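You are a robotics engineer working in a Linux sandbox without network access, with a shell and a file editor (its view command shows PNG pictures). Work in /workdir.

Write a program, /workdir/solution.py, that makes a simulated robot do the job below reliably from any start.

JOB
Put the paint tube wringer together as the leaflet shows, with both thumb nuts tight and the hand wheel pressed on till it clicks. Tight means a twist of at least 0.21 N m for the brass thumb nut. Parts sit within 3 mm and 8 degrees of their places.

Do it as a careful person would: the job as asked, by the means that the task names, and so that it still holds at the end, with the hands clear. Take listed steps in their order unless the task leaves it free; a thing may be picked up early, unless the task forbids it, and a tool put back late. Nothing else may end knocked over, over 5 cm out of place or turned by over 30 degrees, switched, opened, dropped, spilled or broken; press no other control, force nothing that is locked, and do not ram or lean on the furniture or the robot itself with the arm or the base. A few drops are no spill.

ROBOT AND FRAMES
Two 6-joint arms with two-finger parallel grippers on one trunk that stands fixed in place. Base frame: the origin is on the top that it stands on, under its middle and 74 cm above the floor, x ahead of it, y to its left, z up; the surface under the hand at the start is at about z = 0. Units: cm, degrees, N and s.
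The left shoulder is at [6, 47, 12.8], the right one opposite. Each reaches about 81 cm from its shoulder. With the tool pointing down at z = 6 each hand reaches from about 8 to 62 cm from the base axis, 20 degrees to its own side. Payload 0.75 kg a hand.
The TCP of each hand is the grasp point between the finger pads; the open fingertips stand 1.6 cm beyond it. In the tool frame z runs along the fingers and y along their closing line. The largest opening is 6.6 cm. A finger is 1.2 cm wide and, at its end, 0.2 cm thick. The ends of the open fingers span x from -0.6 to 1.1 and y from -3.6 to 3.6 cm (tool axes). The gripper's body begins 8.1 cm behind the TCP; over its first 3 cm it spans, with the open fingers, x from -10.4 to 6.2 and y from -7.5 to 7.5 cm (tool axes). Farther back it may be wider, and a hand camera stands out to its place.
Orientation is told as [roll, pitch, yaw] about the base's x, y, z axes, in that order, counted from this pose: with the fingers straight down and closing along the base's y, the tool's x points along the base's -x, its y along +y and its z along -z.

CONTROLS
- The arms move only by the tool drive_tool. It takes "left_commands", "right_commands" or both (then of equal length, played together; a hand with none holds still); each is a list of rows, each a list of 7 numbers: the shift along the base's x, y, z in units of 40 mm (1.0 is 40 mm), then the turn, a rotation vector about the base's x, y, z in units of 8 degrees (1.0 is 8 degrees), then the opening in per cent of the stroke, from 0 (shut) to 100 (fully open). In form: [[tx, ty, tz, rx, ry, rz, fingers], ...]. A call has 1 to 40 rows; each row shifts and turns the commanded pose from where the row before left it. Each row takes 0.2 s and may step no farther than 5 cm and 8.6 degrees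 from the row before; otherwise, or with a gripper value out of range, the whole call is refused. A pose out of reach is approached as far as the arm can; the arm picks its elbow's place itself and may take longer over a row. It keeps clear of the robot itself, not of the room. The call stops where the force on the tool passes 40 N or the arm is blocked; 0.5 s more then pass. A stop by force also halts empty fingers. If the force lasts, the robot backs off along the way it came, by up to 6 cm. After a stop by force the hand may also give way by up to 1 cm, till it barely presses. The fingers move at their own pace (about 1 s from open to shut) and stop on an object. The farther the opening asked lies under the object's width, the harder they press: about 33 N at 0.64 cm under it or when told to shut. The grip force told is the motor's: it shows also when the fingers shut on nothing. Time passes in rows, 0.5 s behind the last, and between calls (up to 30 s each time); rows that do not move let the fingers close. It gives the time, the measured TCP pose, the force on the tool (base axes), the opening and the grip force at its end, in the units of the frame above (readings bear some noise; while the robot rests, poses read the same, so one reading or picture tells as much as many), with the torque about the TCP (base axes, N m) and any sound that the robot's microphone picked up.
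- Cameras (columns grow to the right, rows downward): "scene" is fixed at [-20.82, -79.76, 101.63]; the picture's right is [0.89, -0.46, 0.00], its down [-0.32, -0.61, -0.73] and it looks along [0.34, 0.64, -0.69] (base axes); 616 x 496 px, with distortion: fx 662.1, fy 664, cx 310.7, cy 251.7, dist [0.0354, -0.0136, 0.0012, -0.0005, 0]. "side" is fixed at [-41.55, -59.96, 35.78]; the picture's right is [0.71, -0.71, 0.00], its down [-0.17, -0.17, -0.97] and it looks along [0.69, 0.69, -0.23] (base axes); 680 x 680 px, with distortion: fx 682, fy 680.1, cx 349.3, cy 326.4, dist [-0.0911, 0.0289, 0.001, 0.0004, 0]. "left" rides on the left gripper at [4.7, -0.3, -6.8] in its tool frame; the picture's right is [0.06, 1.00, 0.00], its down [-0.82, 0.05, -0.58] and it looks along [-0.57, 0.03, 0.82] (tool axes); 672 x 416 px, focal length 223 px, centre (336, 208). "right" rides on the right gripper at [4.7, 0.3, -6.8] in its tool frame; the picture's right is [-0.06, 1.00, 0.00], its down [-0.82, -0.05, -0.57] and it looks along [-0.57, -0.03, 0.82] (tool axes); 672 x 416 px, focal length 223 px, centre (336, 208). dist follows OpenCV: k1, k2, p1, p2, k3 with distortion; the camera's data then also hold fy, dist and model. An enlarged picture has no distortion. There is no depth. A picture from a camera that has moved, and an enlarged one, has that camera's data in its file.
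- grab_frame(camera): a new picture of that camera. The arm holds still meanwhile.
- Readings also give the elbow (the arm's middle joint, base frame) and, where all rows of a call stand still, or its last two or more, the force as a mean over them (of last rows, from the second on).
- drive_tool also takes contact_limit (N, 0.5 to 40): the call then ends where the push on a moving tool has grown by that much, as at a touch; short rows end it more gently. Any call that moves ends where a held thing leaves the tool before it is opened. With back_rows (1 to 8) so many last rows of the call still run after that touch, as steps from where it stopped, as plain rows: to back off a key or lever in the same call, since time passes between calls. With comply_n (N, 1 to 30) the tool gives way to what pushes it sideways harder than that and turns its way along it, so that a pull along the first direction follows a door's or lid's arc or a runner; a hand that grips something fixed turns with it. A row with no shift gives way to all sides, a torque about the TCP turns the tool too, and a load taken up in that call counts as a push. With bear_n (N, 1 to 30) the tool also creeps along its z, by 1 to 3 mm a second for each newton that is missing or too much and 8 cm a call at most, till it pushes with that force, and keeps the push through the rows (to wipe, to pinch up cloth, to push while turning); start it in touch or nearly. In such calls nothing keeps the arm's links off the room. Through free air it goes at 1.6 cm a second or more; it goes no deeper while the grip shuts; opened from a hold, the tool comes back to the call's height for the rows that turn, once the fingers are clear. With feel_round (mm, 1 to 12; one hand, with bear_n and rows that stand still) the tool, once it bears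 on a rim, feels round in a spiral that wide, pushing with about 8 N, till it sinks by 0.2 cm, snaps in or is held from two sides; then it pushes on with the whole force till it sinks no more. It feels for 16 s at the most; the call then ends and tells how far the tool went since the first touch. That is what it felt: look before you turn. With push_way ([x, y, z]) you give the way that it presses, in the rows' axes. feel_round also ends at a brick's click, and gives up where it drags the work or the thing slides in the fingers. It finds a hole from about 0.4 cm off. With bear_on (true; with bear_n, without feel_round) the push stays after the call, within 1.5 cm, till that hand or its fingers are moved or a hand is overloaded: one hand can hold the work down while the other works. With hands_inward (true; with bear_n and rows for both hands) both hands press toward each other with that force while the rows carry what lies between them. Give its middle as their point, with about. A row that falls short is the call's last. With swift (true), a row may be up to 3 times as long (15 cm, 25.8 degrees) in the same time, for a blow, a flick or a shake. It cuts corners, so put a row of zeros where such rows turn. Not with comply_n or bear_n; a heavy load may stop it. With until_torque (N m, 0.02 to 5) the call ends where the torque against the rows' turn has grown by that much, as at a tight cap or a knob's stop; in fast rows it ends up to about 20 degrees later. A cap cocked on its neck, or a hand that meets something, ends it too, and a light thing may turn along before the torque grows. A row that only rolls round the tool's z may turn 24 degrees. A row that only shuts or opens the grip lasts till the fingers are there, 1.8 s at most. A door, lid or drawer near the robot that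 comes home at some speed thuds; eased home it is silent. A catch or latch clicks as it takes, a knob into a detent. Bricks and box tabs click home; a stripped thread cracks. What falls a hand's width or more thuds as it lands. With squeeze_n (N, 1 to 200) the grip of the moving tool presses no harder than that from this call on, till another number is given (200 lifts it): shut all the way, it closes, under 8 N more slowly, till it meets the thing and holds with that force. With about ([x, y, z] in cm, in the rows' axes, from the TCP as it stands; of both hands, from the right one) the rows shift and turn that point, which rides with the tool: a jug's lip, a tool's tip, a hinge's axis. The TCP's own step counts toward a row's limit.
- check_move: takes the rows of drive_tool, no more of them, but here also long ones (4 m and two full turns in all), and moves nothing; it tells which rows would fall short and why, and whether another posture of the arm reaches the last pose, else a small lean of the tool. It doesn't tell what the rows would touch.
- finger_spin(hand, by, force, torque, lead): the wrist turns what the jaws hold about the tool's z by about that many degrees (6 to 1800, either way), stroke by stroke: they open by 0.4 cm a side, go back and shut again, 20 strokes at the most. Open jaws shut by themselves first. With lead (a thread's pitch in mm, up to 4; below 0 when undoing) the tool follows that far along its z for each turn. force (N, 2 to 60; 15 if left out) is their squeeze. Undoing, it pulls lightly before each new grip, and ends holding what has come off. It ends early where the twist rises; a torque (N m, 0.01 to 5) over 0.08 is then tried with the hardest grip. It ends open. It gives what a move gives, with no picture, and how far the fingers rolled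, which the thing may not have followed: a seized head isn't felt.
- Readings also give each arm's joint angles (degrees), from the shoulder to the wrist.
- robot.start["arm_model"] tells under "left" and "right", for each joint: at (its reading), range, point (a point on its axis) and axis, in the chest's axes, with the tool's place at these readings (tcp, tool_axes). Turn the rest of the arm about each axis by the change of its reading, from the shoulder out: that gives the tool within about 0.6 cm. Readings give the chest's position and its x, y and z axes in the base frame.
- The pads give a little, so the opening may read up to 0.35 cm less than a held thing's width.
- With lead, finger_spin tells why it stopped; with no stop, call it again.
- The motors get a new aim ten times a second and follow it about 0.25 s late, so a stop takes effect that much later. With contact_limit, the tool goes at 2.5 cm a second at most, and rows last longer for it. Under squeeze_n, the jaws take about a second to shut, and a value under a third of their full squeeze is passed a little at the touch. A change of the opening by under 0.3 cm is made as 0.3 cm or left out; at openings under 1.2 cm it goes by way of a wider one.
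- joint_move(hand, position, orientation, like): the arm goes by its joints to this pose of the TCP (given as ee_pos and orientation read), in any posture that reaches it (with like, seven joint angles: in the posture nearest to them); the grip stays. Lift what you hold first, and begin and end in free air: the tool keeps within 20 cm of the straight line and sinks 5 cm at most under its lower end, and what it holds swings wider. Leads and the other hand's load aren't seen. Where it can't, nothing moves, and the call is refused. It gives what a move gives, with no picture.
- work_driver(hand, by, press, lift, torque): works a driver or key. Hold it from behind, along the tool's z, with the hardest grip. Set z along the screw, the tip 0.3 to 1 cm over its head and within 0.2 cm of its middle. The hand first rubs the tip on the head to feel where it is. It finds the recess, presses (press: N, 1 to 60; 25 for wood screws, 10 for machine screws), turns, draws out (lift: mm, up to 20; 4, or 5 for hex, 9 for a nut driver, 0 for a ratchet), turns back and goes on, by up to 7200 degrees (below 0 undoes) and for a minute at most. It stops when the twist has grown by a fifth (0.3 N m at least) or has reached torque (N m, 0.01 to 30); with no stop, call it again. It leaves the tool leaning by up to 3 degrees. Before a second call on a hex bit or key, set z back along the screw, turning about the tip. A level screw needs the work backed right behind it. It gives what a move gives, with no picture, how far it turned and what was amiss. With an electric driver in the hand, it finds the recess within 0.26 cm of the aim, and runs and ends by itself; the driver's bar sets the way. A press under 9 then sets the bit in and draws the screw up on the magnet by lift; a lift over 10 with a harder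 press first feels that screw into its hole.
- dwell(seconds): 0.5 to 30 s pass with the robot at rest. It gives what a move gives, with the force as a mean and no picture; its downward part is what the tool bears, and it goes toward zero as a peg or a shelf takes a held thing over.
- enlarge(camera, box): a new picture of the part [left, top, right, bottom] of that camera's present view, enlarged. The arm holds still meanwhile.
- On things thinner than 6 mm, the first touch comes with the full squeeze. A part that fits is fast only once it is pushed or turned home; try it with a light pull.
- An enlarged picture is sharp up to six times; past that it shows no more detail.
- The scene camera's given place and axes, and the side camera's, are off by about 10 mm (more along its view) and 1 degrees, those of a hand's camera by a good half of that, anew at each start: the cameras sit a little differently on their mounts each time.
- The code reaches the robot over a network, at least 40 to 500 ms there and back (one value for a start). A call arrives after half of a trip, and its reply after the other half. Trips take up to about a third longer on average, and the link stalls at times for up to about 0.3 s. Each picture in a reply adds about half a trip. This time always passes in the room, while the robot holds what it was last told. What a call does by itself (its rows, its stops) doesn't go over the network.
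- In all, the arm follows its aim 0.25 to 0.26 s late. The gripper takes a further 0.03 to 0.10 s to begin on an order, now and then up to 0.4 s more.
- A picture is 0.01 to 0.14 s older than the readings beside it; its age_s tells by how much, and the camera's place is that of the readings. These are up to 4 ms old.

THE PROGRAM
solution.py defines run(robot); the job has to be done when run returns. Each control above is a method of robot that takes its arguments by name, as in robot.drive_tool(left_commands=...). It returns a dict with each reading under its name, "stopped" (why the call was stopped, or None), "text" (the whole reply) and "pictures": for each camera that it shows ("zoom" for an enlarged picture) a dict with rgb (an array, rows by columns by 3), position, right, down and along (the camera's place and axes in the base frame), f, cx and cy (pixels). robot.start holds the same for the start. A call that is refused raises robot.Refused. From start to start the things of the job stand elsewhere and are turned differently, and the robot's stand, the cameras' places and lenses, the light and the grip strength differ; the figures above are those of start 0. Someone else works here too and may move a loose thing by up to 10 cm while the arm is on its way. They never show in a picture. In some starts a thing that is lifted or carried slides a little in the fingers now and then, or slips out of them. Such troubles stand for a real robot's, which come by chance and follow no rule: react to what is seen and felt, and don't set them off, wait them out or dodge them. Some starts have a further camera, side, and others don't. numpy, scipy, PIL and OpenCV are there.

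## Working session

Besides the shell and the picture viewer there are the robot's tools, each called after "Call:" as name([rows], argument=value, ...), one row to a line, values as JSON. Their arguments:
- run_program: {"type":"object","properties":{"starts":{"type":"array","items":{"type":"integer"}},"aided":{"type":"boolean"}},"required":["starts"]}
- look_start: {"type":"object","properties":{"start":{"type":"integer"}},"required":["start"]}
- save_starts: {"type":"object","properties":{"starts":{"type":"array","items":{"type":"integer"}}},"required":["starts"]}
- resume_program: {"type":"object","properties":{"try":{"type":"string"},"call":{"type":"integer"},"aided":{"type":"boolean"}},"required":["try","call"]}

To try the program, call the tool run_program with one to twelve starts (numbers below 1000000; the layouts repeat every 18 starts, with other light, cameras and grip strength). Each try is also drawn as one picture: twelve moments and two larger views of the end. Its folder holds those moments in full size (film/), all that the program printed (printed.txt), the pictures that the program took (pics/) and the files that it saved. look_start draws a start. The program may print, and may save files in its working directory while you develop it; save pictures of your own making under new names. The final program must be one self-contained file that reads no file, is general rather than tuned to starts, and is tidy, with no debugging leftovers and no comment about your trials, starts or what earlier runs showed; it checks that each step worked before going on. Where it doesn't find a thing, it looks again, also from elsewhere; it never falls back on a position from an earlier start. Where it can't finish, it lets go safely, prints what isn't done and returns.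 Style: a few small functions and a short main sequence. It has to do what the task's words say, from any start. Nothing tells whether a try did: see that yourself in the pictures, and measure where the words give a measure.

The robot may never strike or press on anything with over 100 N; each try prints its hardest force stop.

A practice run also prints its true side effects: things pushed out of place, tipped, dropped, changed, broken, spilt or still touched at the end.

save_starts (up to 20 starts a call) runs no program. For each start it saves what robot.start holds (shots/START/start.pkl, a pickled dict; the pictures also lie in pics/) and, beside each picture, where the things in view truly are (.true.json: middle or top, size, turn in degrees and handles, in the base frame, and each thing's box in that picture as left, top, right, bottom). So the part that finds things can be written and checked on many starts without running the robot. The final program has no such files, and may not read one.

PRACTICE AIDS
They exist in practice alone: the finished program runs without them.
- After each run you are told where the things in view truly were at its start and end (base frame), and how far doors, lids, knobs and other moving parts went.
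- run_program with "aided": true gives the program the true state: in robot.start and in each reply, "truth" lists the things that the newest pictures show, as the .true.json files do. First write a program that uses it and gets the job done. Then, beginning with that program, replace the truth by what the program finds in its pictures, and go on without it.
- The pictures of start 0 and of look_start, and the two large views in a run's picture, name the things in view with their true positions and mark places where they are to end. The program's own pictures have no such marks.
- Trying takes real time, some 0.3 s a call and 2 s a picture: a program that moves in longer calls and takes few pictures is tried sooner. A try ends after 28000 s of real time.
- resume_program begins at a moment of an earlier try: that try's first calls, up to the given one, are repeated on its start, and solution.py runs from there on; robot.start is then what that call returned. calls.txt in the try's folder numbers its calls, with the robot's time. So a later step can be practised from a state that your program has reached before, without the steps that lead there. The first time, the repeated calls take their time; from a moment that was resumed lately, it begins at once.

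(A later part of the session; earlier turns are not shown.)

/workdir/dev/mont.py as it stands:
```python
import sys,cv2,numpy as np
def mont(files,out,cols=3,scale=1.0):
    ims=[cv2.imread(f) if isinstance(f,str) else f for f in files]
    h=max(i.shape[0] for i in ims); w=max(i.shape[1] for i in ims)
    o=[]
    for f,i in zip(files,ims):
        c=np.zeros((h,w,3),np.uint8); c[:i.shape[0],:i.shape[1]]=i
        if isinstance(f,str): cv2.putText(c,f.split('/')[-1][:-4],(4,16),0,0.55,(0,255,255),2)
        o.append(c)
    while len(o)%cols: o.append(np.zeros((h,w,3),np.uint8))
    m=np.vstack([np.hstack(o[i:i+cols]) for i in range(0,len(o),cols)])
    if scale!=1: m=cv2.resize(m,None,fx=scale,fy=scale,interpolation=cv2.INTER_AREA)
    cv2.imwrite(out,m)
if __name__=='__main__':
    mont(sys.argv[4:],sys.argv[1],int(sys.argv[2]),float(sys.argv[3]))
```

```bash
cd /workdir && cat src/h_fit.py src/m_main.py src/z_dev.py dev/mk.py
```

```text
# ---------------------------------------------------------------- fitting the parts

TIGHT, AMPLE = 0.28, 0.36  # N m at the wrist: the 0.21 asked for plus the wrist's friction, and that with a reserve


def way_in(bench, part):
    return bench.frame[:3, 1] if part.kind is WHEEL else -bench.frame[:3, 2]


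def goal(bench, hand, short=0.0):
    """The tool's pose with the held part this far short of its place."""
    home = bench.frame @ hand.part.place
    R = hand.part.kind.align(home[:3, :3] @ hand.grip.pose[:3, :3] @ hand.held[:3, :3], home[:3, :3])
    return pose(home[:3, 3] - short * way_in(bench, hand.part), R) @ inv(hand.held)


def shortfall(bench, part, T):
    """How far a part at pose T still has to go."""
    return (bench.frame @ part.place - T)[:3, 3] @ way_in(bench, part)


def line_up(bench, hand):
    """Brings the held part just short of where it meets the frame, and in line with its place."""
    kind = hand.part.kind
    if kind is PLATE:  # it hides the frame, which has to be seen from beside it
        hand.move(pose(-7 * bench.frame[:3, 0]) @ goal(bench, hand, kind.entry + 2.5), pace=2)
        see_frame(bench, hand)
    for short in (2.5, 0.6):
        hand.move(goal(bench, hand, kind.entry + short), pace=1.2)
        see_held(bench, hand)
        if kind is not PLATE:
            see_frame(bench, hand)
    hand.nudge(apply(hand.held, kind.keys), apply(goal(bench, hand) @ hand.held, kind.keys), way_in(bench, hand.part), kind.play)


def creep_in(bench, hand):
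    """Lets the held part creep toward its place till it gets no farther. Tells whether it is in."""
    part, left = hand.part, shortfall(bench, hand.part, hand.load)
    for _ in range(4):
        hand.bear(way_in(bench, part), left + 2, 5)
        before, left = left, shortfall(bench, part, hand.load)
        if left < part.kind.loose + 0.2 or before - left < 0.15:
            break
    if part.kind is NUT:  # on its stud it stands hardly lower than on top of it
        see_held(bench, hand)
        see_frame(bench, hand)
    return shortfall(bench, part, hand.load) < part.kind.loose + 0.35


def feel_in(bench, hand):
    hand.bear(way_in(bench, hand.part), 0, 9, feel_round=4)
    return creep_in(bench, hand)


def press_home(bench, hand):
    """Presses the wheel harder and harder till it clicks; if nothing is heard, a light pull tells whether it is fast."""
    wheel, start, way = hand.part, hand.tool, way_in(bench, hand.part)
    for force in range(14, 31, 2):
        hand.bear(way, 1.5, force)
        wheel.fast = any(word in str(hand.reply.get('heard')) for word in ('snap', 'click'))
        if wheel.fast or hand.reply['stopped'] or (hand.tool - start)[:3, 3] @ way > 1.2:
            break
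    hand.bear(way, 2, 1)
    if not wheel.fast:
        hand.bear(-way, 3, 4)
        wheel.fast = (hand.tool - start)[:3, 3] @ way > -0.5
        hand.bear(-way, 2, 1)
    return wheel.fast


def slide_in(bench, hand):
    """Puts the held part into its place. Where it sticks, it feels for the way in, or draws back and begins anew."""
    part = hand.part
    for _ in range(4):
        if shortfall(bench, part, hand.load) > part.kind.entry:
            line_up(bench, hand)
        if (creep_in(bench, hand) or feel_in(bench, hand)) and (part.kind is not WHEEL or press_home(bench, hand)):
            return
        hand.bear(-way_in(bench, part), part.kind.entry + 3 - shortfall(bench, part, hand.load), 5)
    raise Mishap('it will not go in')


def check(bench, hand, part, grip):
    """Looks whether the part shows in its place, from over this grip. One that has stuck on its way in is taken again."""
    see_frame(bench, hand)
    kind, home = part.kind, bench.frame @ part.place
    view = hand.look(home[:3, 3], kind.shape.radius + 1.5, bench.cover(part))
    guesses = [pose(-short * way_in(bench, part)) @ home for short in np.arange(0, kind.entry + 0.1, 0.3)]
    agrees, T = search(view, kind.shape, guesses, leeway(0.2, 3))
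    part.fitted = agrees > 0.54 and shortfall(bench, part, T) < kind.loose + 0.3 and (part.fast or kind is not WHEEL)
    if agrees > 0.54 and not part.fitted:
        grasp(bench, hand, part, grip, T)
    return part.fitted or hand.part is part


def fit_part(bench, hand):
    part, grip = hand.part, hand.grip
    slide_in(bench, hand)
    hand.let_go(min(grip.width + (3 * GAP if part.kind.loose else GAP), WIDEST))
    hand.move(backed(hand.tool, 6), pace=1.2)
    if not check(bench, hand, part, grip):
        raise Mishap('it does not show in its place')


def reach_nut(bench, hand, nut):
    """Winds the wrist back and brings the open fingers down round a nut on its stud. Gives how high it stands."""
    hand.anchor()
    hand.roll(-160)
    hand.sense()
    down, seat = way_in(bench, nut), bench.frame @ nut.place
    view = hand.look(seat[:3, 3], 3, bench.cover(nut))
    agrees, T = search(view, NUT.shape, [pose(-short * down) @ seat for short in (0, 0.3, 0.6)], leeway((1.2, 1.2, 0.15), 1))
    if agrees < 0.45:
        raise Mishap('it does not show on its stud')
    high = shortfall(bench, nut, T)
    bench.frame = pose((T - seat)[:3, 3] + high * down) @ bench.frame  # the strokes shift the frame a little
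    T = pose(T[:3, 3] + (high - FINGERTIP - 0.05) * down, onto(hand.tool[:3, 2], down) @ hand.tool[:3, :3]) @ pose(-0.25 * X)
    for _ in range(4):
        hand.move(T, pace=1.2)
        if (abs(inv(T) @ hand.tool)[:3, 3] < (0.25, 0.5, 0.25)).all():
            break
    return high


def draw_tight(hand):
    """Turns a nut on by small steps in the hardest grip, and gives the most that the torque came to."""
    hand.set_fingers(0)
    most = 0.0
    for _ in range(10):
        most = max(most, hand.roll(np.degrees(hand.q[5]) + 3))
        if most > AMPLE:
            break
    return most


def tighten(bench, nut):
    """Runs a nut down its stud, stroke by stroke, then draws it tight."""
    hand, snug, torques = bench.hands[nut.hand], False, []
    for _ in range(20):
        high = reach_nut(bench, hand, nut)
        if snug and high < 0.3:
            torques.append(draw_tight(hand))
            nut.fast, snug = max(torques) > (AMPLE if len(torques) < 3 else TIGHT), torques[-1] > 0.18
        else:
            hand.set_fingers(0, squeeze=23)
            hand.roll(160, until_torque=0.12)
            snug = bool(hand.reply['stopped']) or high < 0
        hand.let_go(4.4)
        hand.move(backed(hand.tool, 3), pace=2)
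        if nut.fast:
            return
    raise Mishap('it does not get tight')


# ---------------------------------------------------------------- after a mishap

def put_aside(bench, hand):
    """Lowers what the hand holds onto a free place till it touches, and leaves it there."""
    part, R = hand.part, onto(hand.tool[:3, 2], -Z) @ hand.tool[:3, :3]
    drop = min(part.kind.shape.radius, 4) + FINGERTIP + 1
    hand.bear(-way_in(bench, part), 4, 5)
    spot = min(free_spots(bench, part), key=lambda p: strain(hand, pose(p + 3 * Z, R), WIDEST, bench.obstacles(part)))
    visit(bench, hand, pose(spot + drop * Z, R))
    hand.bear(-Z, drop + 1, 3)
    hand.let_go(min(hand.width + 2 * GAP, WIDEST))
    hand.move(backed(hand.tool, STANDOFF), pace=2)
    inspect(bench, hand, part, spot, 3)


def free_hands(bench):
    """Gets both hands empty and up into free air."""
    for hand in bench.hands.values():
        if hand.part:
            put_aside(bench, hand)
        hand.let_go(min(hand.width + GAP, WIDEST))
        hand.move(above(hand.tool), pace=2)
        hand.opening = WIDEST


def recover(bench, part):
    """Frees the hands. A part that has been lost from sight may be in its place after all."""
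    free_hands(bench)
    hand = bench.hands[part.hand]
    fitting = [grip for grip in part.kind.grips if fitting_strain(bench, hand, part, grip) < np.inf]
    for grip in sorted(fitting, key=lambda grip: grip.cost)[:2 if part.pose is None else 0]:
        visit(bench, hand, backed(bench.frame @ part.place @ grip.pose, 7))
        if check(bench, hand, part, grip):
            return


# ---------------------------------------------------------------- the job

def prepare(bench):
    calibrate(bench)
    find_leaflet(bench)
    survey(bench, bench.parts)


def advance(bench, part):
    """Takes the next step with a part: fetches it, fits it or tightens it."""
    hand = bench.hands[part.hand]
    if part.fitted:
        tighten(bench, part)
    elif hand.part:
        fit_part(bench, hand)
    else:
        fetch(bench, part)
        visit(bench, hand, goal(bench, hand, part.kind.entry + 4))


def assemble(bench, part):
    """Works at one part till it is done, and starts over after each mishap."""
    step = advance
    for _ in range(18):
        try:
            step(bench, part)
            step = advance
        except Mishap as mishap:
            print(f'{part.name}: {mishap}')
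            step = recover if step is advance else advance
        if part.done:
            return
    raise Mishap(f'the {part.name} could not be fitted')


def run(robot):
    bench = Bench(robot)
    try:
        prepare(bench)
        for part in bench.parts:
            assemble(bench, part)
        print('The wringer is put together.')
    except Mishap as mishap:
        print(f'Stopped, as {mishap}. Not done:', ', '.join(part.name for part in bench.parts if not part.done))
    try:
        free_hands(bench)
        for hand in bench.hands.values():
            hand.travel(station(hand))
    except Mishap as mishap:
        print(f'The hands could not be withdrawn, as {mishap}.')


# ================================================================ development wrapper
import json, os, pickle, sys, time, traceback
np.set_printoptions(precision=2, suppress=True, linewidth=250)
CFG = json.load(open('/workdir/dev/cfg.json'))
DEV = dict(calls=0, clock=0.0, depth=0, pic=0, truth=[], bench=None, t0=time.time())
os.makedirs('ov', exist_ok=True)
LOGF = open('log.txt', 'w', buffering=1)


def log(*a):
    print(f"{DEV['calls']:4d} {DEV['clock']:6.1f} " + ' ' * DEV['depth'] + ' '.join(str(x) for x in a), file=LOGF)


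class Spy:
    def __init__(self, robot):
        self._r, self.start, self.Refused = robot, robot.start, robot.Refused

    def __getattr__(self, name):
        def call(**k):
            r = getattr(self._r, name)(**k)
            DEV['calls'] += 1
            DEV['clock'] = r.get('clock', DEV['clock'])
            if r.get('truth'):
                DEV['truth'] = r['truth']
            if name != 'enlarge':
                h = k.get('hand') or ('left' if 'left_commands' in k else 'right')
                rows = k.get(h + '_commands', [])
                opts = {a: b for a, b in k.items() if not a.endswith('_commands')}
                said = [l for l in r['text'].split('\n') if not l.startswith(('left', 'right', 'chest', 'clock', 'truth'))]
                log('.', name[:6], h[0], len(rows), opts or '', np.array(r[h + '_ee_pos']), 'w', r[h + '_width'], 'F', np.array(r[h + '_contact_force']), 'tq', r[h + '_ft_torque'], r['stopped'] or '', ' | '.join(said)[:400])
            return r
        return call


def _draw(view, shape, T, text):
    im = np.ascontiguousarray(view.rgb[..., ::-1]).copy()
    for u in view.project(apply(T, shape.points[shown(view, shape, T, most=500)])):
        cv2.circle(im, (int(round(u[0] * 8)), int(round(u[1] * 8))), 6, (255, 0, 255), -1, cv2.LINE_AA, 3)
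    cv2.putText(im, text, (4, 22), 0, 0.7, (0, 255, 255), 2)
    DEV['pic'] += 1
    cv2.imwrite(f"ov/{DEV['calls']:04d}_{DEV['pic']:03d}.jpg", im, [1, 88])


def _name(shape):
    for n, k in list(globals().items()):
        if k is shape or isinstance(k, Kind) and k.shape is shape:
            return n.split('_')[-1] if 'BLOCK' in n else n.split('_')[0]
    return '?'


def _near(T, name):
    key = dict(BLOCK='block', BRASS='brass roller', STEEL='steel roller').get(name, name.lower())
    tr = DEV['truth']
    tr = tr.get('things', []) if isinstance(tr, dict) else tr
    c = [t for t in tr if key in t['name'] and 'centre' in t]
    if not c:
        return ''
    t = min(c, key=lambda t: np.linalg.norm(np.array(t['centre']) - T[:3, 3]))
    return f"true {t['centre']} yaw {t.get('yaw')} tilt {t.get('tilt')}"


_search = search
def search(view, shape, guesses, doubt, keep=6, allowed=lambda T: True):
    a, T = _search(view, shape, guesses, doubt, keep, allowed)
    if keep == 3:
        return a, T
    n = _name(shape)
    log('see', n, f'{a:.2f}', T[:3, 3], 'rot', np.degrees(rotvec(T[:3, :3])).round(1), _near(T, n), f"#{DEV['pic'] + 1}")
    _draw(view, shape, T, f"{DEV['calls']} {n} {a:.2f}")
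    return a, T


def _show(x):
    if isinstance(x, Hand): return x.name
    if isinstance(x, Part): return x.name
    if type(x).__name__ == 'Bench': return ''
    if isinstance(x, Grip): return f'grip(w{x.width} z{x.pose[:3, 2]} p{x.pose[:3, 3]} {x.final})'
    if isinstance(x, np.ndarray) and x.shape == (4, 4): return f'{x[:3, 3]}'
    if isinstance(x, (tuple, list)): return '(' + ','.join(_show(y) for y in x[:11]) + ')'
    if isinstance(x, float): return f'{x:.2f}'
    return str(x)


def _wrap(name):
    f = globals()[name]
    def g(*a, **k):
        log('>', name, *[_show(x) for x in a])
        DEV['depth'] += 1
        t = time.process_time()
        try:
            r = f(*a, **k)
        except Mishap as e:
            DEV['depth'] -= 1
            log('!', name, e)
            raise
        DEV['depth'] -= 1
        if r is not None or time.process_time() - t > 2:
            log('<', name, _show(r), f'cpu {time.process_time() - t:.1f}')
        return r
    globals()[name] = g


for _n in CFG['trace'].split():
    if _n in globals():
        _wrap(_n)

_nudge = Hand.nudge
def _nudged(self, points, goals, way, play):
    flat = np.eye(3) - np.outer(way, way)
    before, n = (goals - apply(self.tool, points)) @ flat, DEV['calls']
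    _nudge(self, points, goals, way, play)
    log('nudge', before.ravel(), '->', ((goals - apply(self.tool, points)) @ flat).ravel(), DEV['calls'] - n, 'calls')
Hand.nudge = _nudged

DRIVES = []
_drive = Hand.drive
def _driven(self, aims, **options):
    q0, s0 = self.q, self.slack
    try:
        _drive(self, aims, **options)
    finally:
        r = self.reply
        DRIVES.append(dict(call=DEV['calls'], hand=self.name, q0=q0, s0=s0, aims=np.array(aims), q=self.q, s=self.slack, F=r[self.name + '_contact_force'], tq=r[self.name + '_ft_torque'], mean=r.get(self.name + '_mean force'), part=self.part and self.part.name))
Hand.drive = _driven

VIEWS = []
_inspect = inspect
def inspect(bench, hand, part, spot, *a, **k):
    if not CFG.get('views'):
        return _inspect(bench, hand, part, spot, *a, **k)
    look = Hand.look
    def spy(self, *b):
        view = look(self, *b)
        VIEWS.append(dict(hand=self.name, rgb=cv2.imencode('.png', view.rgb)[1], f=view.f, centre=view.centre, camera=view.camera, tool=self.tool, width=self.width, spot=spot, part=bench.parts.index(part), frame=bench.frame, leaflet=bench.leaflet, call=DEV['calls'], known=[(bench.parts.index(p), T) for p, T in bench.known(part)]))
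        return view
    Hand.look = spy
    try:
        ok = _inspect(bench, hand, part, spot, *a, **k)
        tr = [t['centre'] for t in DEV['truth'] if t['name'].endswith(part.name) and 'centre' in t]
        VIEWS[-1]['true'] = good = any(np.linalg.norm((np.array(c) - spot)[:2]) < 2 for c in tr)
        if not good:
            part.pose = None
        return ok and good
    finally:
        Hand.look = look

_bear = Hand.bear
def _borne(self, way, distance, force, **k):
    def off():
        if self.part is None:
            return self.tool[:3, 3]
        b = DEV['bench']
        P = self.tool @ self.held
        return (P - b.frame @ self.part.place)[:3, 3], np.degrees(rotvec(P[:3, :3] @ self.part.kind.align(P[:3, :3], (b.frame @ self.part.place)[:3, :3]).T)).round(1)
    a = off()
    _bear(self, way, distance, force, **k)
    log('bear', force, k or '', *a, '->', *off(), 'F', self.reply.get(self.name + '_mean force'), (self.reply['stopped'] or '')[30:90], self.reply.get('heard', ''))
Hand.bear = _borne

_roll = Hand.roll
def _rolled(self, to, **k):
    t = _roll(self, to, **k)
    log('roll', round(to), '->', round(np.degrees(self.q[5])), f'tq {t:.2f} w {self.width}', 'stop' * bool(self.reply['stopped']), [(t['centre'], t.get('yaw')) for t in DEV['truth'] if 'nut' in t['name'] and t['centre'][2] > 5 or 'frame' in t['name']])
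    return t
Hand.roll = _rolled

_KINDS = [BRASS_ROLLER, STEEL_ROLLER, SPACER_BLOCK, PRESSURE_BLOCK, PLATE, NUT, BED, WHEEL]
def checkpoint(bench, tag):
    hands = {n: {k: (bench.parts.index(v) if isinstance(v, Part) else tuple(v) if isinstance(v, Grip) else v) for k, v in vars(h).items() if k not in ('robot', 'reply')} for n, h in bench.hands.items()}
    state = dict(hands=hands, parts=[{k: v for k, v in vars(p).items() if k not in ('kind', 'place', 'tint', 'hand')} for p in bench.parts], bench={k: v for k, v in vars(bench).items() if k not in ('hands', 'parts', 'robot')})
    pickle.dump(state, open(f"ck_{DEV['calls']}.pkl", 'wb'))
    log('CHECKPOINT', tag)


def restore(robot, path):
    state = pickle.load(open(path, 'rb'))
    DEV['calls'] = int(path.split('_')[-1][:-4])
    bench = Bench.__new__(Bench)
    vars(bench).update(state['bench'])
    bench.parts, bench.hands = leaflet_steps(), {}
    for p, s in zip(bench.parts, state['parts']):
        vars(p).update(s)
        p.fast = s.get('fast', p.fitted)
    for n, s in state['hands'].items():
        h = bench.hands[n] = Hand.__new__(Hand)
        vars(h).update(s, robot=robot, reply=robot.start)
        vars(h).setdefault('order', np.eye(3))
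        h.part = None if h.part is None else bench.parts[h.part]
        h.grip = h.grip and Grip(*h.grip)
    return bench


class Halt(BaseException):
    pass


_assemble, _advance, _recover, _run = assemble, advance, recover, run
def assemble(bench, part):
    DEV['bench'] = bench
    if not part.done:
        _assemble(bench, part)


def advance(bench, part):
    holding = bool(bench.hands[part.hand].part)
    checkpoint(bench, ('on stud ' if part.fitted else 'holding ' if holding else 'before ') + part.name)
    if bench.parts.index(part) >= CFG.get('stop', 99) or holding and bench.parts.index(part) >= CFG.get('hold', 99):
        raise Halt
    _advance(bench, part)


def recover(bench, part):
    checkpoint(bench, 'mishap ' + part.name)
    DEV['mishaps'] = DEV.get('mishaps', 0) + 1
    if DEV['mishaps'] > CFG.get('mishaps', 99):
        raise Halt
    _recover(bench, part)


def run(robot):
    global Bench, prepare
    robot = Spy(robot)
    try:
        if CFG.get('resume'):
            bench = DEV['bench'] = restore(robot, CFG['resume'])
            if CFG.get('script'):
                exec(open(CFG['script']).read(), dict(globals(), bench=bench, robot=robot))
            Bench, prepare = (lambda robot: bench), (lambda bench: None)
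        _run(robot)
    except Halt:
        pass
    except Exception:
        log(traceback.format_exc())
        print(traceback.format_exc()[-400:])
    pickle.dump((DRIVES, VIEWS), open('data.pkl', 'wb'))
    log('END real', round(time.time() - DEV['t0']))
import sys,json,glob
cfg=dict(trace='calibrate learn_mount find_frame find_leaflet survey inspect see_held see_frame plan approach grasp set_down fetch slide_in creep_in check reach_nut tighten press_home recover put_aside')
for a in sys.argv[1:]:
    k,v=a.split('=',1)
    if k=='resume': v='/workdir/runs/'+v
    if k=='script': v='/workdir/dev/'+v
    cfg[k]=int(v) if v.isdigit() else v
json.dump(cfg,open('/workdir/dev/cfg.json','w'))
src=''.join(open(f).read() for f in sorted(glob.glob('/workdir/src/[a-z]_*.py')))
compile(src,'solution','exec'); open('/workdir/solution.py','w').write(src)
```

```bash
cd /workdir && ls runs | tail -30 && cat dev/st.py dev/lg.sh dev/ovs.py && ls dev && ls runs/040_start36 | head -80
```

```text
026_start2
027_start2
028_start2
029_start2
030_start2
031_start2
032_start2
033_start2
034_start2
035_start2
036_start2
037_start18
037_start19
037_start21
037_start22
037_start24
037_start27
037_start28
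037_start32
039_start36
040_start36
040_start37
040_start39
040_start40
040_start42
040_start43
040_start44
040_start45
040_start46
040_start53
from lib import *
def load(path):
    state = pickle.load(open('/workdir/runs/'+path,'rb'))
    bench = Bench.__new__(Bench)
    vars(bench).update(state['bench'])
    bench.parts, bench.hands = leaflet_steps(), {}
    for p, s in zip(bench.parts, state['parts']):
        vars(p).update(s)
    for n, s in state['hands'].items():
        h = bench.hands[n] = Hand.__new__(Hand)
        vars(h).update(s, robot=None, reply=None)
        h.part = None if h.part is None else bench.parts[h.part]
        h.grip = h.grip and Grip(*h.grip)
    return bench

def view_at(run, call, bench, hand, width=6.6):
    """The calibrated view of an enlarge call."""
    d='/workdir/runs/'+run
    calls=[int(l.split()[0]) for l in open(d+'/calls.txt') if 'enlarge' in l]
    pics=sorted(glob.glob(d+'/pics/*_zoom.json'),key=lambda f:int(f.split('/')[-1].split('_')[0]))
    f=pics[calls.index(call)]
    s=json.load(open(f)); s['rgb']=cv2.imread(f[:-5]+'.png')[...,::-1]
    s0=json.load(open(d+f'/pics/000_{hand.name}.json'))
    m=pose([4.7,-0.3*hand.side,-6.8],Rotation.from_matrix(np.c_[[0.06*hand.side,1,0],[-0.82,0.05*hand.side,-0.575],[-0.572,0.033*hand.side,0.82]]).as_matrix())
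    tool=hand.at(joints(hand.shoulder,campose(s)@inv(m)))
    return View(s,tool@hand.mount,[(fingers_shape(width),tool)]),tool
#!/bin/bash
# lg.sh run from to [all]
awk -v a=${2:-0} -v b=${3:-99999} '$1>=a && $1<=b' /workdir/runs/$1/log.txt | if [ -z "$4" ]; then grep -v '^ *[0-9]* *[0-9.]* *\. drive' | grep -v '> see_\|> plan\|> approach\|< inspect\|> survey\|> line_up\|< approach\|< take\|< fetch'; else cat; fi | sed 's/  */ /g' | cut -c1-220
# usage: ovs.py run cols scale start:id ...
import sys,glob,cv2
sys.path.insert(0,'/workdir/dev')
from mont import mont
run,cols,scale=sys.argv[1],int(sys.argv[2]),float(sys.argv[3]); fs=[]
for a in sys.argv[4:]:
    s,i=a.split(':'); fs+=glob.glob(f'/workdir/runs/{run}_start{s}/ov/*_{int(i):03d}.jpg')
mont([cv2.imread(f) for f in fs],'/workdir/v/a.png',cols,scale)
an1.py
an2.py
an3.py
arm0.py
base0.py
base1.py
bundle.py
c1.pkl
c1.py
c2.pkl
c2.py
c3.pkl
c3.py
c4.py
c5.py
c6.py
cfg.json
d12.py
dr.py
e1.py
e2.py
e3.py
f1.py
f2.py
f3.py
f4.py
f5.py
frame_fit.pkl
frame_fit2.pkl
g1.pkl
g1.py
g2.pkl
g2.py
geo.py
k1.py
kin0.py
lg.sh
lib.py
mk.py
mont.py
ov.py
ovs.py
p1.pkl
p1.py
p2.pkl
p2.py
s1.py
s2.py
st.py
t.py
v1.pkl
v1.py
v2.py
v3.py
v4.py
vis.py
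viz.py
x1.py
x2.py
x3.py
x4.py
x5.py
y1.py
y2.py
y3.py
y4.py
y5.py
y6.py
calls.txt
ck_110.pkl
ck_121.pkl
ck_132.pkl
ck_141.pkl
ck_153.pkl
ck_180.pkl
ck_192.pkl
ck_217.pkl
ck_229.pkl
ck_240.pkl
ck_241.pkl
ck_251.pkl
ck_271.pkl
ck_282.pkl
ck_302.pkl
ck_313.pkl
ck_334.pkl
ck_345.pkl
ck_360.pkl
ck_370.pkl
ck_392.pkl
ck_403.pkl
ck_439.pkl
ck_449.pkl
ck_465.pkl
ck_475.pkl
ck_52.pkl
ck_61.pkl
ck_74.pkl
ck_99.pkl
data.pkl
film
film.png
log.txt
ov
pics
printed.txt
solution.py
```

View /workdir/start0/pics/000_scene.png

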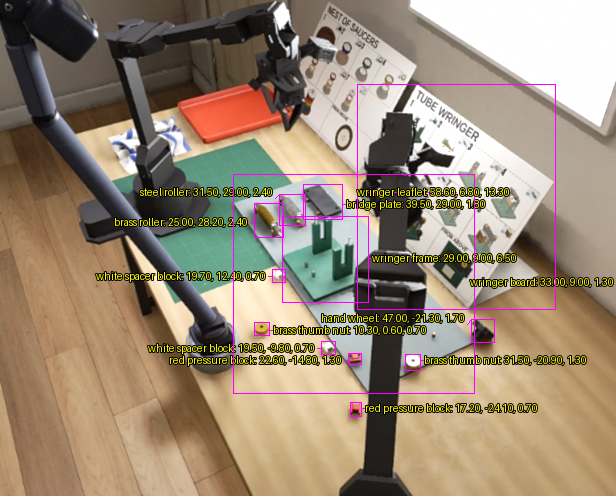

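```bash
cd /workdir && dev/lg.sh 040_start36 225 300 | head -120; cat runs/040_start36/printed.txt | head -40
```

```text
 225 626.5 bear 5 [-0.08 0.04 1.86] [0. 0.3 0.1] -> [ 0.02 -0.02 -0.08] [-0.3 -0.2 -0. ] F [0.78, -0.29, 7.9] 
 225 626.5 < creep_in True cpu 0.0
 225 626.5 < slide_in None cpu 2.9
 227 630.5 > check left red pressure block grip(w1.75 z[ 0. 0. -1.] p[0. 0. 1.2] True)
 228 630.5 see FRAME 0.78 [29.14 9.02 0. ] rot [-0.2 0. 0.6] true [29.0, 9.0, 6.5] yaw -90.0 tilt 0 #148
 228 630.5 see BRIDGED 0.54 [29.15 9.01 0.06] rot [-0.4 0.1 0.2] #149
 229 630.5 see BLOCK 0.86 [30.99 13.61 9.64] rot [0.9 0.5 0.7] true [31.0, 13.5, 9.7] yaw -90.0 tilt 1 #150
 229 630.5 < check True cpu 1.9
 229 630.5 CHECKPOINT before bridge plate
 229 630.5 > fetch bridge plate
 229 630.5 < plan (left,grip(w4.6 z[ 0. 0. -1.] p[0. 0. 1.2] True),[39.69 29.16 1.46],None) cpu 0.1
 230 640.3 > inspect left bridge plate [39.69 29.16 1.46]
 231 640.3 see PLATE 0.78 [39.6 29.11 1.78] rot [-0.1 0.6 0.6] true [39.5, 29.0, 1.8] yaw -90.0 tilt 0 #151
 231 640.3 see PLATE 0.78 [39.6 29.11 1.79] rot [-0.1 0.8 0.6] true [39.5, 29.0, 1.8] yaw -90.0 tilt 0 #152
 231 640.3 > grasp left bridge plate grip(w4.6 z[ 0. 0. -1.] p[0. 0. 1.2] True) [39.6 29.11 1.78]
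 233 644.6 see PLATE 0.80 [39.63 29.06 1.79] rot [-0. 0.6 0.5] true [39.5, 29.0, 1.8] yaw -90.0 tilt 0 #153
 235 648.6 nudge [ 0.02 -0.29 0. ] -> [ 0.05 0.04 -0. ] 2 calls
 239 653.7 see PLATE 0.80 [39.89 29.03 5.33] rot [1.8 0.7 0.8] true [39.8, 29.0, 5.5] yaw -90.0 tilt 2 #154
 239 653.7 < see_held 0.69 cpu 0.2
 240 659.0 CHECKPOINT holding bridge plate
 240 659.0 > slide_in left
 241 661.6 ! slide_in it left the fingers
 241 661.6 CHECKPOINT mishap bridge plate
 241 661.6 > recover bridge plate
 246 670.9 > check left bridge plate grip(w4.6 z[ 0. 0. -1.] p[0. 0. 1.2] True)
 247 670.9 see FRAME 0.71 [29.09 9.01 0. ] rot [-0.1 0.1 0.5] true [29.0, 9.0, 6.5] yaw -90.0 tilt 0 #155
 247 670.9 see BRIDGED 0.49 [29.1 9.02 0.05] rot [0. 0.8 0.5] #156
 248 670.9 see PLATE 0.23 [31.26 9.15 11.37] rot [-1.3 3.3 0.6] true [20.9, 8.8, 1.5] yaw -90.0 tilt 31 #157
 248 670.9 < check False cpu 2.3
 249 681.9 > check left bridge plate grip(w4.6 z[ 0. 0. -1.] p[0. 0. 1.2] True)
 250 681.9 see FRAME 0.76 [29.23 9.12 0.02] rot [ 0.2 -0.5 0.5] true [29.0, 9.0, 6.5] yaw -90.0 tilt 0 #158
 250 681.9 see BRIDGED 0.47 [29.31 9.12 -0.27] rot [ 0.1 -0.8 0.6] #159
 251 681.9 see PLATE 0.34 [31.65 9.67 10.8 ] rot [ 1.3 -2.5 0.7] true [20.9, 8.8, 1.5] yaw -90.0 tilt 31 #160
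 251 681.9 < check False cpu 1.8
 251 681.9 < recover None cpu 4.1
 251 681.9 CHECKPOINT before bridge plate
 251 681.9 > fetch bridge plate
 253 693.0 > inspect left bridge plate [21.09 9.4 1.89]
 254 693.0 see PLATE 0.45 [21.56 9.01 1.2 ] rot [-0.2 -1. 0.6] true [20.9, 8.8, 1.5] yaw -90.0 tilt 31 #161
 254 693.0 see PLATE 0.50 [21.25 8.01 0.27] rot [ -2.8 -20.4 1.6] true [20.9, 8.8, 1.5] yaw -90.0 tilt 31 #162
 256 707.3 > inspect right bridge plate [21.23 8.16 1.25]
 257 707.3 see PLATE 0.42 [21.03 8.75 0.3 ] rot [ 2.7 0.9 -0. ] true [20.9, 8.8, 1.5] yaw -90.0 tilt 31 #163
 257 707.3 see PLATE 0.42 [20.93 9.15 -0.27] rot [ 4.9 -0.6 -0.5] true [20.9, 8.8, 1.5] yaw -90.0 tilt 31 #164
 259 720.7 > inspect right bridge plate [ 26.99 -19.86 0.91]
 260 720.7 see PLATE 0.49 [ 27.02 -19.77 0.95] rot [-125. 124.5 2.9] true [20.9, 8.8, 1.5] yaw -90.0 tilt 31 #165
 260 720.7 see PLATE 0.43 [ 27.23 -20.14 2.04] rot [ 1.8 -6.5 89.5] true [20.9, 8.8, 1.5] yaw -90.0 tilt 31 #166
 260 720.7 > inspect right bridge plate [ 38.57 -20.19 2.22]
 261 720.7 see PLATE 0.29 [ 38.66 -20.17 2.04] rot [-0.3 -2.4 91.5] true [20.9, 8.8, 1.5] yaw -90.0 tilt 31 #167
 261 720.7 see PLATE 0.32 [ 38.72 -19.79 1.45] rot [-0.8 -8.5 88.7] true [20.9, 8.8, 1.5] yaw -90.0 tilt 31 #168
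 261 720.7 > inspect right bridge plate [ 39.13 -19.82 1.11]
 262 720.7 see PLATE 0.35 [ 38.68 -20.04 2.06] rot [-125.9 125.1 2.4] true [20.9, 8.8, 1.5] yaw -90.0 tilt 31 #169
 262 720.7 see PLATE 0.32 [ 38.57 -20.05 2.16] rot [ 1.5 -5.5 89.8] true [20.9, 8.8, 1.5] yaw -90.0 tilt 31 #170
 264 739.2 > inspect left bridge plate [20.8 9.04 2.57]
 265 739.2 see PLATE 0.44 [21.16 8.85 0.37] rot [-1.1 -0.9 0.7] true [20.9, 8.8, 1.5] yaw -90.0 tilt 31 #171
 265 739.2 see PLATE 0.59 [21.17 8.94 1.31] rot [ -0.7 -19.7 0.8] true [20.9, 8.8, 1.5] yaw -90.0 tilt 31 #172
 265 739.2 > inspect left bridge plate [16.55 10.44 1.27]
 266 739.2 see PLATE 0.49 [16.57 10.49 1.19] rot [-2.6 3.1 0.7] true [20.9, 8.8, 1.5] yaw -90.0 tilt 31 #173
 266 739.2 see PLATE 0.51 [16.5 10.42 0.34] rot [ -7.1 -6.6 -179.1] true [20.9, 8.8, 1.5] yaw -90.0 tilt 31 #174
 266 739.2 > inspect left bridge plate [13.12 13.81 1.21]
 267 739.2 see PLATE 0.41 [13.07 13.8 0.38] rot [ 125.5 -124.3 1.5] true [20.9, 8.8, 1.5] yaw -90.0 tilt 31 #175
 267 739.2 see PLATE 0.43 [13.06 13.79 0.25] rot [ 0.2 6.8 90.4] true [20.9, 8.8, 1.5] yaw -90.0 tilt 31 #176
 270 761.8 > inspect right bridge plate [ 37.63 -22.04 2.39]
 271 761.8 see PLATE 0.67 [ 38.91 -21.98 2.38] rot [-65.7 65.2 71.9] true [20.9, 8.8, 1.5] yaw -90.0 tilt 31 #177
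 271 761.8 see PLATE 0.16 [ 36.36 -20.26 1.25] rot [ 2.7 -6.6 90.7] true [20.9, 8.8, 1.5] yaw -90.0 tilt 31 #178
 271 761.8 < survey None cpu 56.2
 271 761.8 ! plan no hand can take it as it lies
 271 761.8 ! approach no hand can take it as it lies
 271 761.8 ! fetch no hand can take it as it lies
 271 761.8 CHECKPOINT mishap bridge plate
 271 761.8 > recover bridge plate
 277 787.2 > check left bridge plate grip(w4.6 z[ 0. 0. -1.] p[0. 0. 1.2] True)
 278 787.2 see FRAME 0.75 [29.09 9.04 0.02] rot [-0.1 -0. 0.4] true [29.0, 9.0, 6.5] yaw -90.0 tilt 0 #179
 278 787.2 see BRIDGED 0.52 [29.03 9.04 -0.07] rot [0.2 0.4 0.6] #180
 279 787.2 see PLATE 0.27 [31.19 8.81 10.66] rot [-0.9 -0.4 0.7] true [20.9, 8.8, 1.5] yaw -90.0 tilt 31 #181
 279 787.2 < check False cpu 2.0
 280 798.2 > check left bridge plate grip(w4.6 z[ 0. 0. -1.] p[0. 0. 1.2] True)
 281 798.2 see FRAME 0.74 [29.19 9.1 -0.02] rot [ 0.1 -0.3 0.5] true [29.0, 9.0, 6.5] yaw -90.0 tilt 0 #182
 281 798.2 see BRIDGED 0.49 [29.28 9.09 -0.29] rot [ 0.1 -0.8 0.6] #183
 282 798.2 see PLATE 0.30 [31.66 9.66 11.24] rot [ 0.9 -1.8 1. ] true [20.9, 8.8, 1.5] yaw -90.0 tilt 31 #184
 282 798.2 < check False cpu 2.2
 282 798.2 < recover None cpu 4.3
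 282 798.2 CHECKPOINT before bridge plate
 282 798.2 > fetch bridge plate
 284 809.8 > inspect left bridge plate [21.1 9.41 1.89]
 285 809.8 see PLATE 0.43 [21.51 9. 1.06] rot [-0.2 -0.7 0.6] true [20.9, 8.8, 1.5] yaw -90.0 tilt 31 #185
 285 809.8 see PLATE 0.66 [21.29 8.89 1.68] rot [-46.1 -0.7 173.8] true [20.9, 8.8, 1.5] yaw -90.0 tilt 31 #186
 287 823.1 > inspect right bridge plate [20.62 8.53 1.47]
 288 823.1 see PLATE 0.38 [20.99 8.85 0.33] rot [1.5 0.2 0.2] true [20.9, 8.8, 1.5] yaw -90.0 tilt 31 #187
 288 823.1 see PLATE 0.43 [20.86 9.35 0.45] rot [ 5.6 -19.4 -1.7] true [20.9, 8.8, 1.5] yaw -90.0 tilt 31 #188
 290 835.1 > inspect right bridge plate [ 26.94 -19.9 0.82]
 291 835.1 see PLATE 0.49 [ 27.03 -19.8 0.93] rot [-125.2 124.6 3. ] true [20.9, 8.8, 1.5] yaw -90.0 tilt 31 #189
 291 835.1 see PLATE 0.43 [ 27.23 -20.16 2.03] rot [ 1.5 -6.6 89.5] true [20.9, 8.8, 1.5] yaw -90.0 tilt 31 #190
 291 835.1 > inspect right bridge plate [ 38.51 -20.27 2.27]
 292 835.1 see PLATE 0.36 [ 38.65 -20.09 2.16] rot [-126. 124.9 2.9] true [20.9, 8.8, 1.5] yaw -90.0 tilt 31 #191
 292 835.1 see PLATE 0.36 [ 38.61 -20.12 2.29] rot [ 2.9 -3.5 90.5] true [20.9, 8.8, 1.5] yaw -90.0 tilt 31 #192
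 292 835.1 > inspect right bridge plate [ 38.53 -20.25 2.21]
 293 835.1 see PLATE 0.37 [ 38.65 -20.09 2.19] rot [ 2.5 -2.6 90.6] true [20.9, 8.8, 1.5] yaw -90.0 tilt 31 #193
 293 835.1 see PLATE 0.37 [ 38.62 -20.12 2.31] rot [ 3.5 -2.8 90.8] true [20.9, 8.8, 1.5] yaw -90.0 tilt 31 #194
 295 854.1 > inspect left bridge plate [20.8 9.03 2.56]
 296 854.1 see PLATE 0.46 [21.13 8.94 0.63] rot [-1. -1. 0.8] true [20.9, 8.8, 1.5] yaw -90.0 tilt 31 #195
 296 854.1 see PLATE 0.59 [21.12 9. 1.31] rot [ -0.4 -19.9 0.8] true [20.9, 8.8, 1.5] yaw -90.0 tilt 31 #196
 296 854.1 > inspect left bridge plate [16.54 10.42 1.12]
 297 854.1 see PLATE 0.49 [16.49 10.53 0.89] rot [-2.2 3.2 0.7] true [20.9, 8.8, 1.5] yaw -90.0 tilt 31 #197
 297 854.1 see PLATE 0.51 [16.5 10.54 1.05] rot [ -7.4 -6. -179. ] true [20.9, 8.8, 1.5] yaw -90.0 tilt 31 #198
 297 854.1 > inspect left bridge plate [13.04 13.72 0.23]
 298 854.1 see PLATE 0.42 [13.08 13.92 1.07] rot [ 125.5 -124.3 1.1] true [20.9, 8.8, 1.5] yaw -90.0 tilt 31 #199
 298 854.1 see PLATE 0.43 [13.07 13.93 1.13] rot [ 0.4 6.5 90.4] true [20.9, 8.8, 1.5] yaw -90.0 tilt 31 #200
bridge plate: it left the fingers
bridge plate: no hand can take it as it lies
bridge plate: no hand can take it as it lies
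bridge plate: no hand can take it as it lies
bridge plate: no hand can take it as it lies
bridge plate: no hand can take it as it lies
bridge plate: no hand can take it as it lies
bridge plate: no hand can take it as it lies
bridge plate: no hand can take it as it lies
Stopped, as the bridge plate could not be fitted. Not done: bridge plate, thumb nut, thumb nut, tube bed, hand wheel
```

```bash
cd /workdir && dev/lg.sh 040_start36 345 372 | head -70; ls runs/040_start36/film; cat dev/lib.py dev/mont.py
```

```text
 345 1032.2 see PLATE 0.29 [31.7 9.67 10.91] rot [ 1. -1.9 1.5] true [20.9, 8.8, 1.5] yaw -90.0 tilt 31 #234
 345 1032.2 < check False cpu 1.7
 345 1032.2 < recover None cpu 3.8
 345 1032.2 CHECKPOINT before bridge plate
 345 1032.2 > fetch bridge plate
 347 1043.2 > inspect left bridge plate [21.11 9.41 2. ]
 348 1043.2 see PLATE 0.42 [21.57 9.18 1.36] rot [-0.6 -0.7 0.7] true [20.9, 8.8, 1.5] yaw -90.0 tilt 31 #235
 348 1043.2 see PLATE 0.51 [21.44 8.83 1.41] rot [ -0.5 -19.9 0.7] true [20.9, 8.8, 1.5] yaw -90.0 tilt 31 #236
 350 1057.6 > inspect right bridge plate [21.18 8.66 1.12]
 351 1057.6 see PLATE 0.41 [21.02 8.87 0.33] rot [1.7 0.7 0.1] true [20.9, 8.8, 1.5] yaw -90.0 tilt 31 #237
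 351 1057.6 see PLATE 0.43 [20.92 9.01 0.54] rot [ 3.2 -18.7 -0.7] true [20.9, 8.8, 1.5] yaw -90.0 tilt 31 #238
 351 1057.6 > inspect right bridge plate [12.9 13.17 0.27]
 352 1057.6 see PLATE 0.35 [12.98 12.15 1.07] rot [-0.1 1.3 91. ] true [20.9, 8.8, 1.5] yaw -90.0 tilt 31 #239
 352 1057.6 see PLATE 0.35 [12.78 13.27 -0.1 ] rot [-0.6 3.8 92.2] true [20.9, 8.8, 1.5] yaw -90.0 tilt 31 #240
 354 1073.0 > inspect right bridge plate [ 27.03 -19.97 1.1 ]
 355 1073.0 see PLATE 0.43 [ 27.25 -20.15 1.96] rot [-125.3 124.5 3.6] true [20.9, 8.8, 1.5] yaw -90.0 tilt 31 #241
 355 1073.0 see PLATE 0.43 [ 27.24 -20.18 2.07] rot [ 2.1 -6. 89.7] true [20.9, 8.8, 1.5] yaw -90.0 tilt 31 #242
 355 1073.0 > inspect right bridge plate [ 38.51 -20.27 2.32]
 356 1073.0 see PLATE 0.36 [ 38.67 -20.08 2.12] rot [-126. 124.9 2.7] true [20.9, 8.8, 1.5] yaw -90.0 tilt 31 #243
 356 1073.0 see PLATE 0.36 [ 38.62 -20.12 2.28] rot [ 3.2 -3.3 90.6] true [20.9, 8.8, 1.5] yaw -90.0 tilt 31 #244
 356 1073.0 > inspect right bridge plate [ 38.52 -20.25 2.27]
 357 1073.0 see PLATE 0.37 [ 38.69 -20.05 2.07] rot [-126.1 124.9 3.2] true [20.9, 8.8, 1.5] yaw -90.0 tilt 31 #245
 357 1073.0 see PLATE 0.35 [ 38.58 -20.1 2.23] rot [ 1.8 -4.5 90.1] true [20.9, 8.8, 1.5] yaw -90.0 tilt 31 #246
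 359 1092.8 > inspect left bridge plate [21.15 8.89 0.78]
 360 1092.8 see PLATE 0.45 [21.17 9.06 1.05] rot [-0.8 -2. 0.6] true [20.9, 8.8, 1.5] yaw -90.0 tilt 31 #247
 360 1092.8 see PLATE 0.81 [20.98 9.04 1.35] rot [ -0.2 -30.2 0.6] true [20.9, 8.8, 1.5] yaw -90.0 tilt 31 #248
 360 1092.8 < survey None cpu 43.4
 360 1092.8 ! plan no hand can take it as it lies
 360 1092.8 ! approach no hand can take it as it lies
 360 1092.8 ! fetch no hand can take it as it lies
 360 1092.8 CHECKPOINT mishap bridge plate
 360 1092.8 > recover bridge plate
 365 1112.0 > check left bridge plate grip(w4.6 z[ 0. 0. -1.] p[0. 0. 1.2] True)
 366 1112.0 see FRAME 0.73 [29.08 9.09 0.03] rot [-0. 0. 0.5] true [29.0, 9.0, 6.5] yaw -90.0 tilt 0 #249
 366 1112.0 see BRIDGED 0.50 [29.09 9.09 0.05] rot [0.1 0.5 0.5] #250
 367 1112.0 see PLATE 0.28 [31.22 8.85 10.9 ] rot [ 0.4 -0. 0.9] true [20.9, 8.8, 1.5] yaw -90.0 tilt 31 #251
 367 1112.0 < check False cpu 2.5
 368 1123.2 > check left bridge plate grip(w4.6 z[ 0. 0. -1.] p[0. 0. 1.2] True)
 369 1123.2 see FRAME 0.74 [29.22 9.09 0.01] rot [ 0.2 -0.4 0.5] true [29.0, 9.0, 6.5] yaw -90.0 tilt 0 #252
 369 1123.2 see BRIDGED 0.46 [29.3 9.1 -0.24] rot [ 0.2 -0.8 0.7] #253
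 370 1123.2 see PLATE 0.30 [31.59 9.52 12.24] rot [-0.8 -1.8 0.5] true [20.9, 8.8, 1.5] yaw -90.0 tilt 31 #254
 370 1123.2 < check False cpu 2.4
 370 1123.2 < recover None cpu 5.0
 370 1123.2 CHECKPOINT before bridge plate
 370 1123.2 > fetch bridge plate
 372 1134.9 > inspect left bridge plate [21.47 8.95 0.88]
00_0s.png
01_45s.png
02_107s.png
03_177s.png
04_261s.png
05_415s.png
06_587s.png
07_913s.png
08_1067s.png
09_1251s.png
10_1545s.png
11_1719s.png
import sys,glob,pickle,json,time
sys.path.insert(0,'/workdir/dev')
LOG=[]
for _f in sorted(glob.glob('/workdir/src/[a-y]_*.py')): exec(compile(open(_f).read(),_f,'exec'))
from mont import mont
np.set_printoptions(precision=2,suppress=True,linewidth=250)
def draw(view,items,scale=1,im=None,text=None):
    if im is None: im=cv2.resize(view.rgb[...,::-1],None,fx=scale,fy=scale,interpolation=cv2.INTER_CUBIC)
    for k,(shape,T) in enumerate(items):
        idx=shown(view,shape,T,most=5000)
        for u in view.project(apply(T,shape.points[idx])):
            u=(u+.5)*scale-.5
            cv2.circle(im,(int(round(u[0]*8)),int(round(u[1]*8))),6,[(255,0,255),(0,0,255),(255,128,0),(0,200,255)][k%4],-1,cv2.LINE_AA,3)
    if text: cv2.putText(im,text,(4,22),0,0.8,(0,255,255),2)
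    return im
def campose(s):
    R=np.c_[s['right'],s['down'],s['along']]; u,_,v=np.linalg.svd(R)
    return pose(s['position'],u@v)
ST=[1,3,4,6,7,8,9,10,14,17]
def shots(st): return pickle.load(open(f'/workdir/runs/012_start{st}/log.pkl','rb'))[1]
def truth(st):
    T={}
    for f in sorted(glob.glob(f'/workdir/shots/{st}/pics/*.true.json')):
        for t in json.load(open(f))['things']:
            T[(t['name'],tuple(t['centre']))]=t
    return list(T.values())
import sys,cv2,numpy as np
def mont(files,out,cols=3,scale=1.0):
    ims=[cv2.imread(f) if isinstance(f,str) else f for f in files]
    h=max(i.shape[0] for i in ims); w=max(i.shape[1] for i in ims)
    o=[]
    for f,i in zip(files,ims):
        c=np.zeros((h,w,3),np.uint8); c[:i.shape[0],:i.shape[1]]=i
        if isinstance(f,str): cv2.putText(c,f.split('/')[-1][:-4],(4,16),0,0.55,(0,255,255),2)
        o.append(c)
    while len(o)%cols: o.append(np.zeros((h,w,3),np.uint8))
    m=np.vstack([np.hstack(o[i:i+cols]) for i in range(0,len(o),cols)])
    if scale!=1: m=cv2.resize(m,None,fx=scale,fy=scale,interpolation=cv2.INTER_AREA)
    cv2.imwrite(out,m)
if __name__=='__main__':
    mont(sys.argv[4:],sys.argv[1],int(sys.argv[2]),float(sys.argv[3]))
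```

```bash
cd /workdir && python3 dev/ovs.py 040 3 0.7 36:248 36:162 36:177 36:165 36:173 36:186
```

```text
(no output)
```

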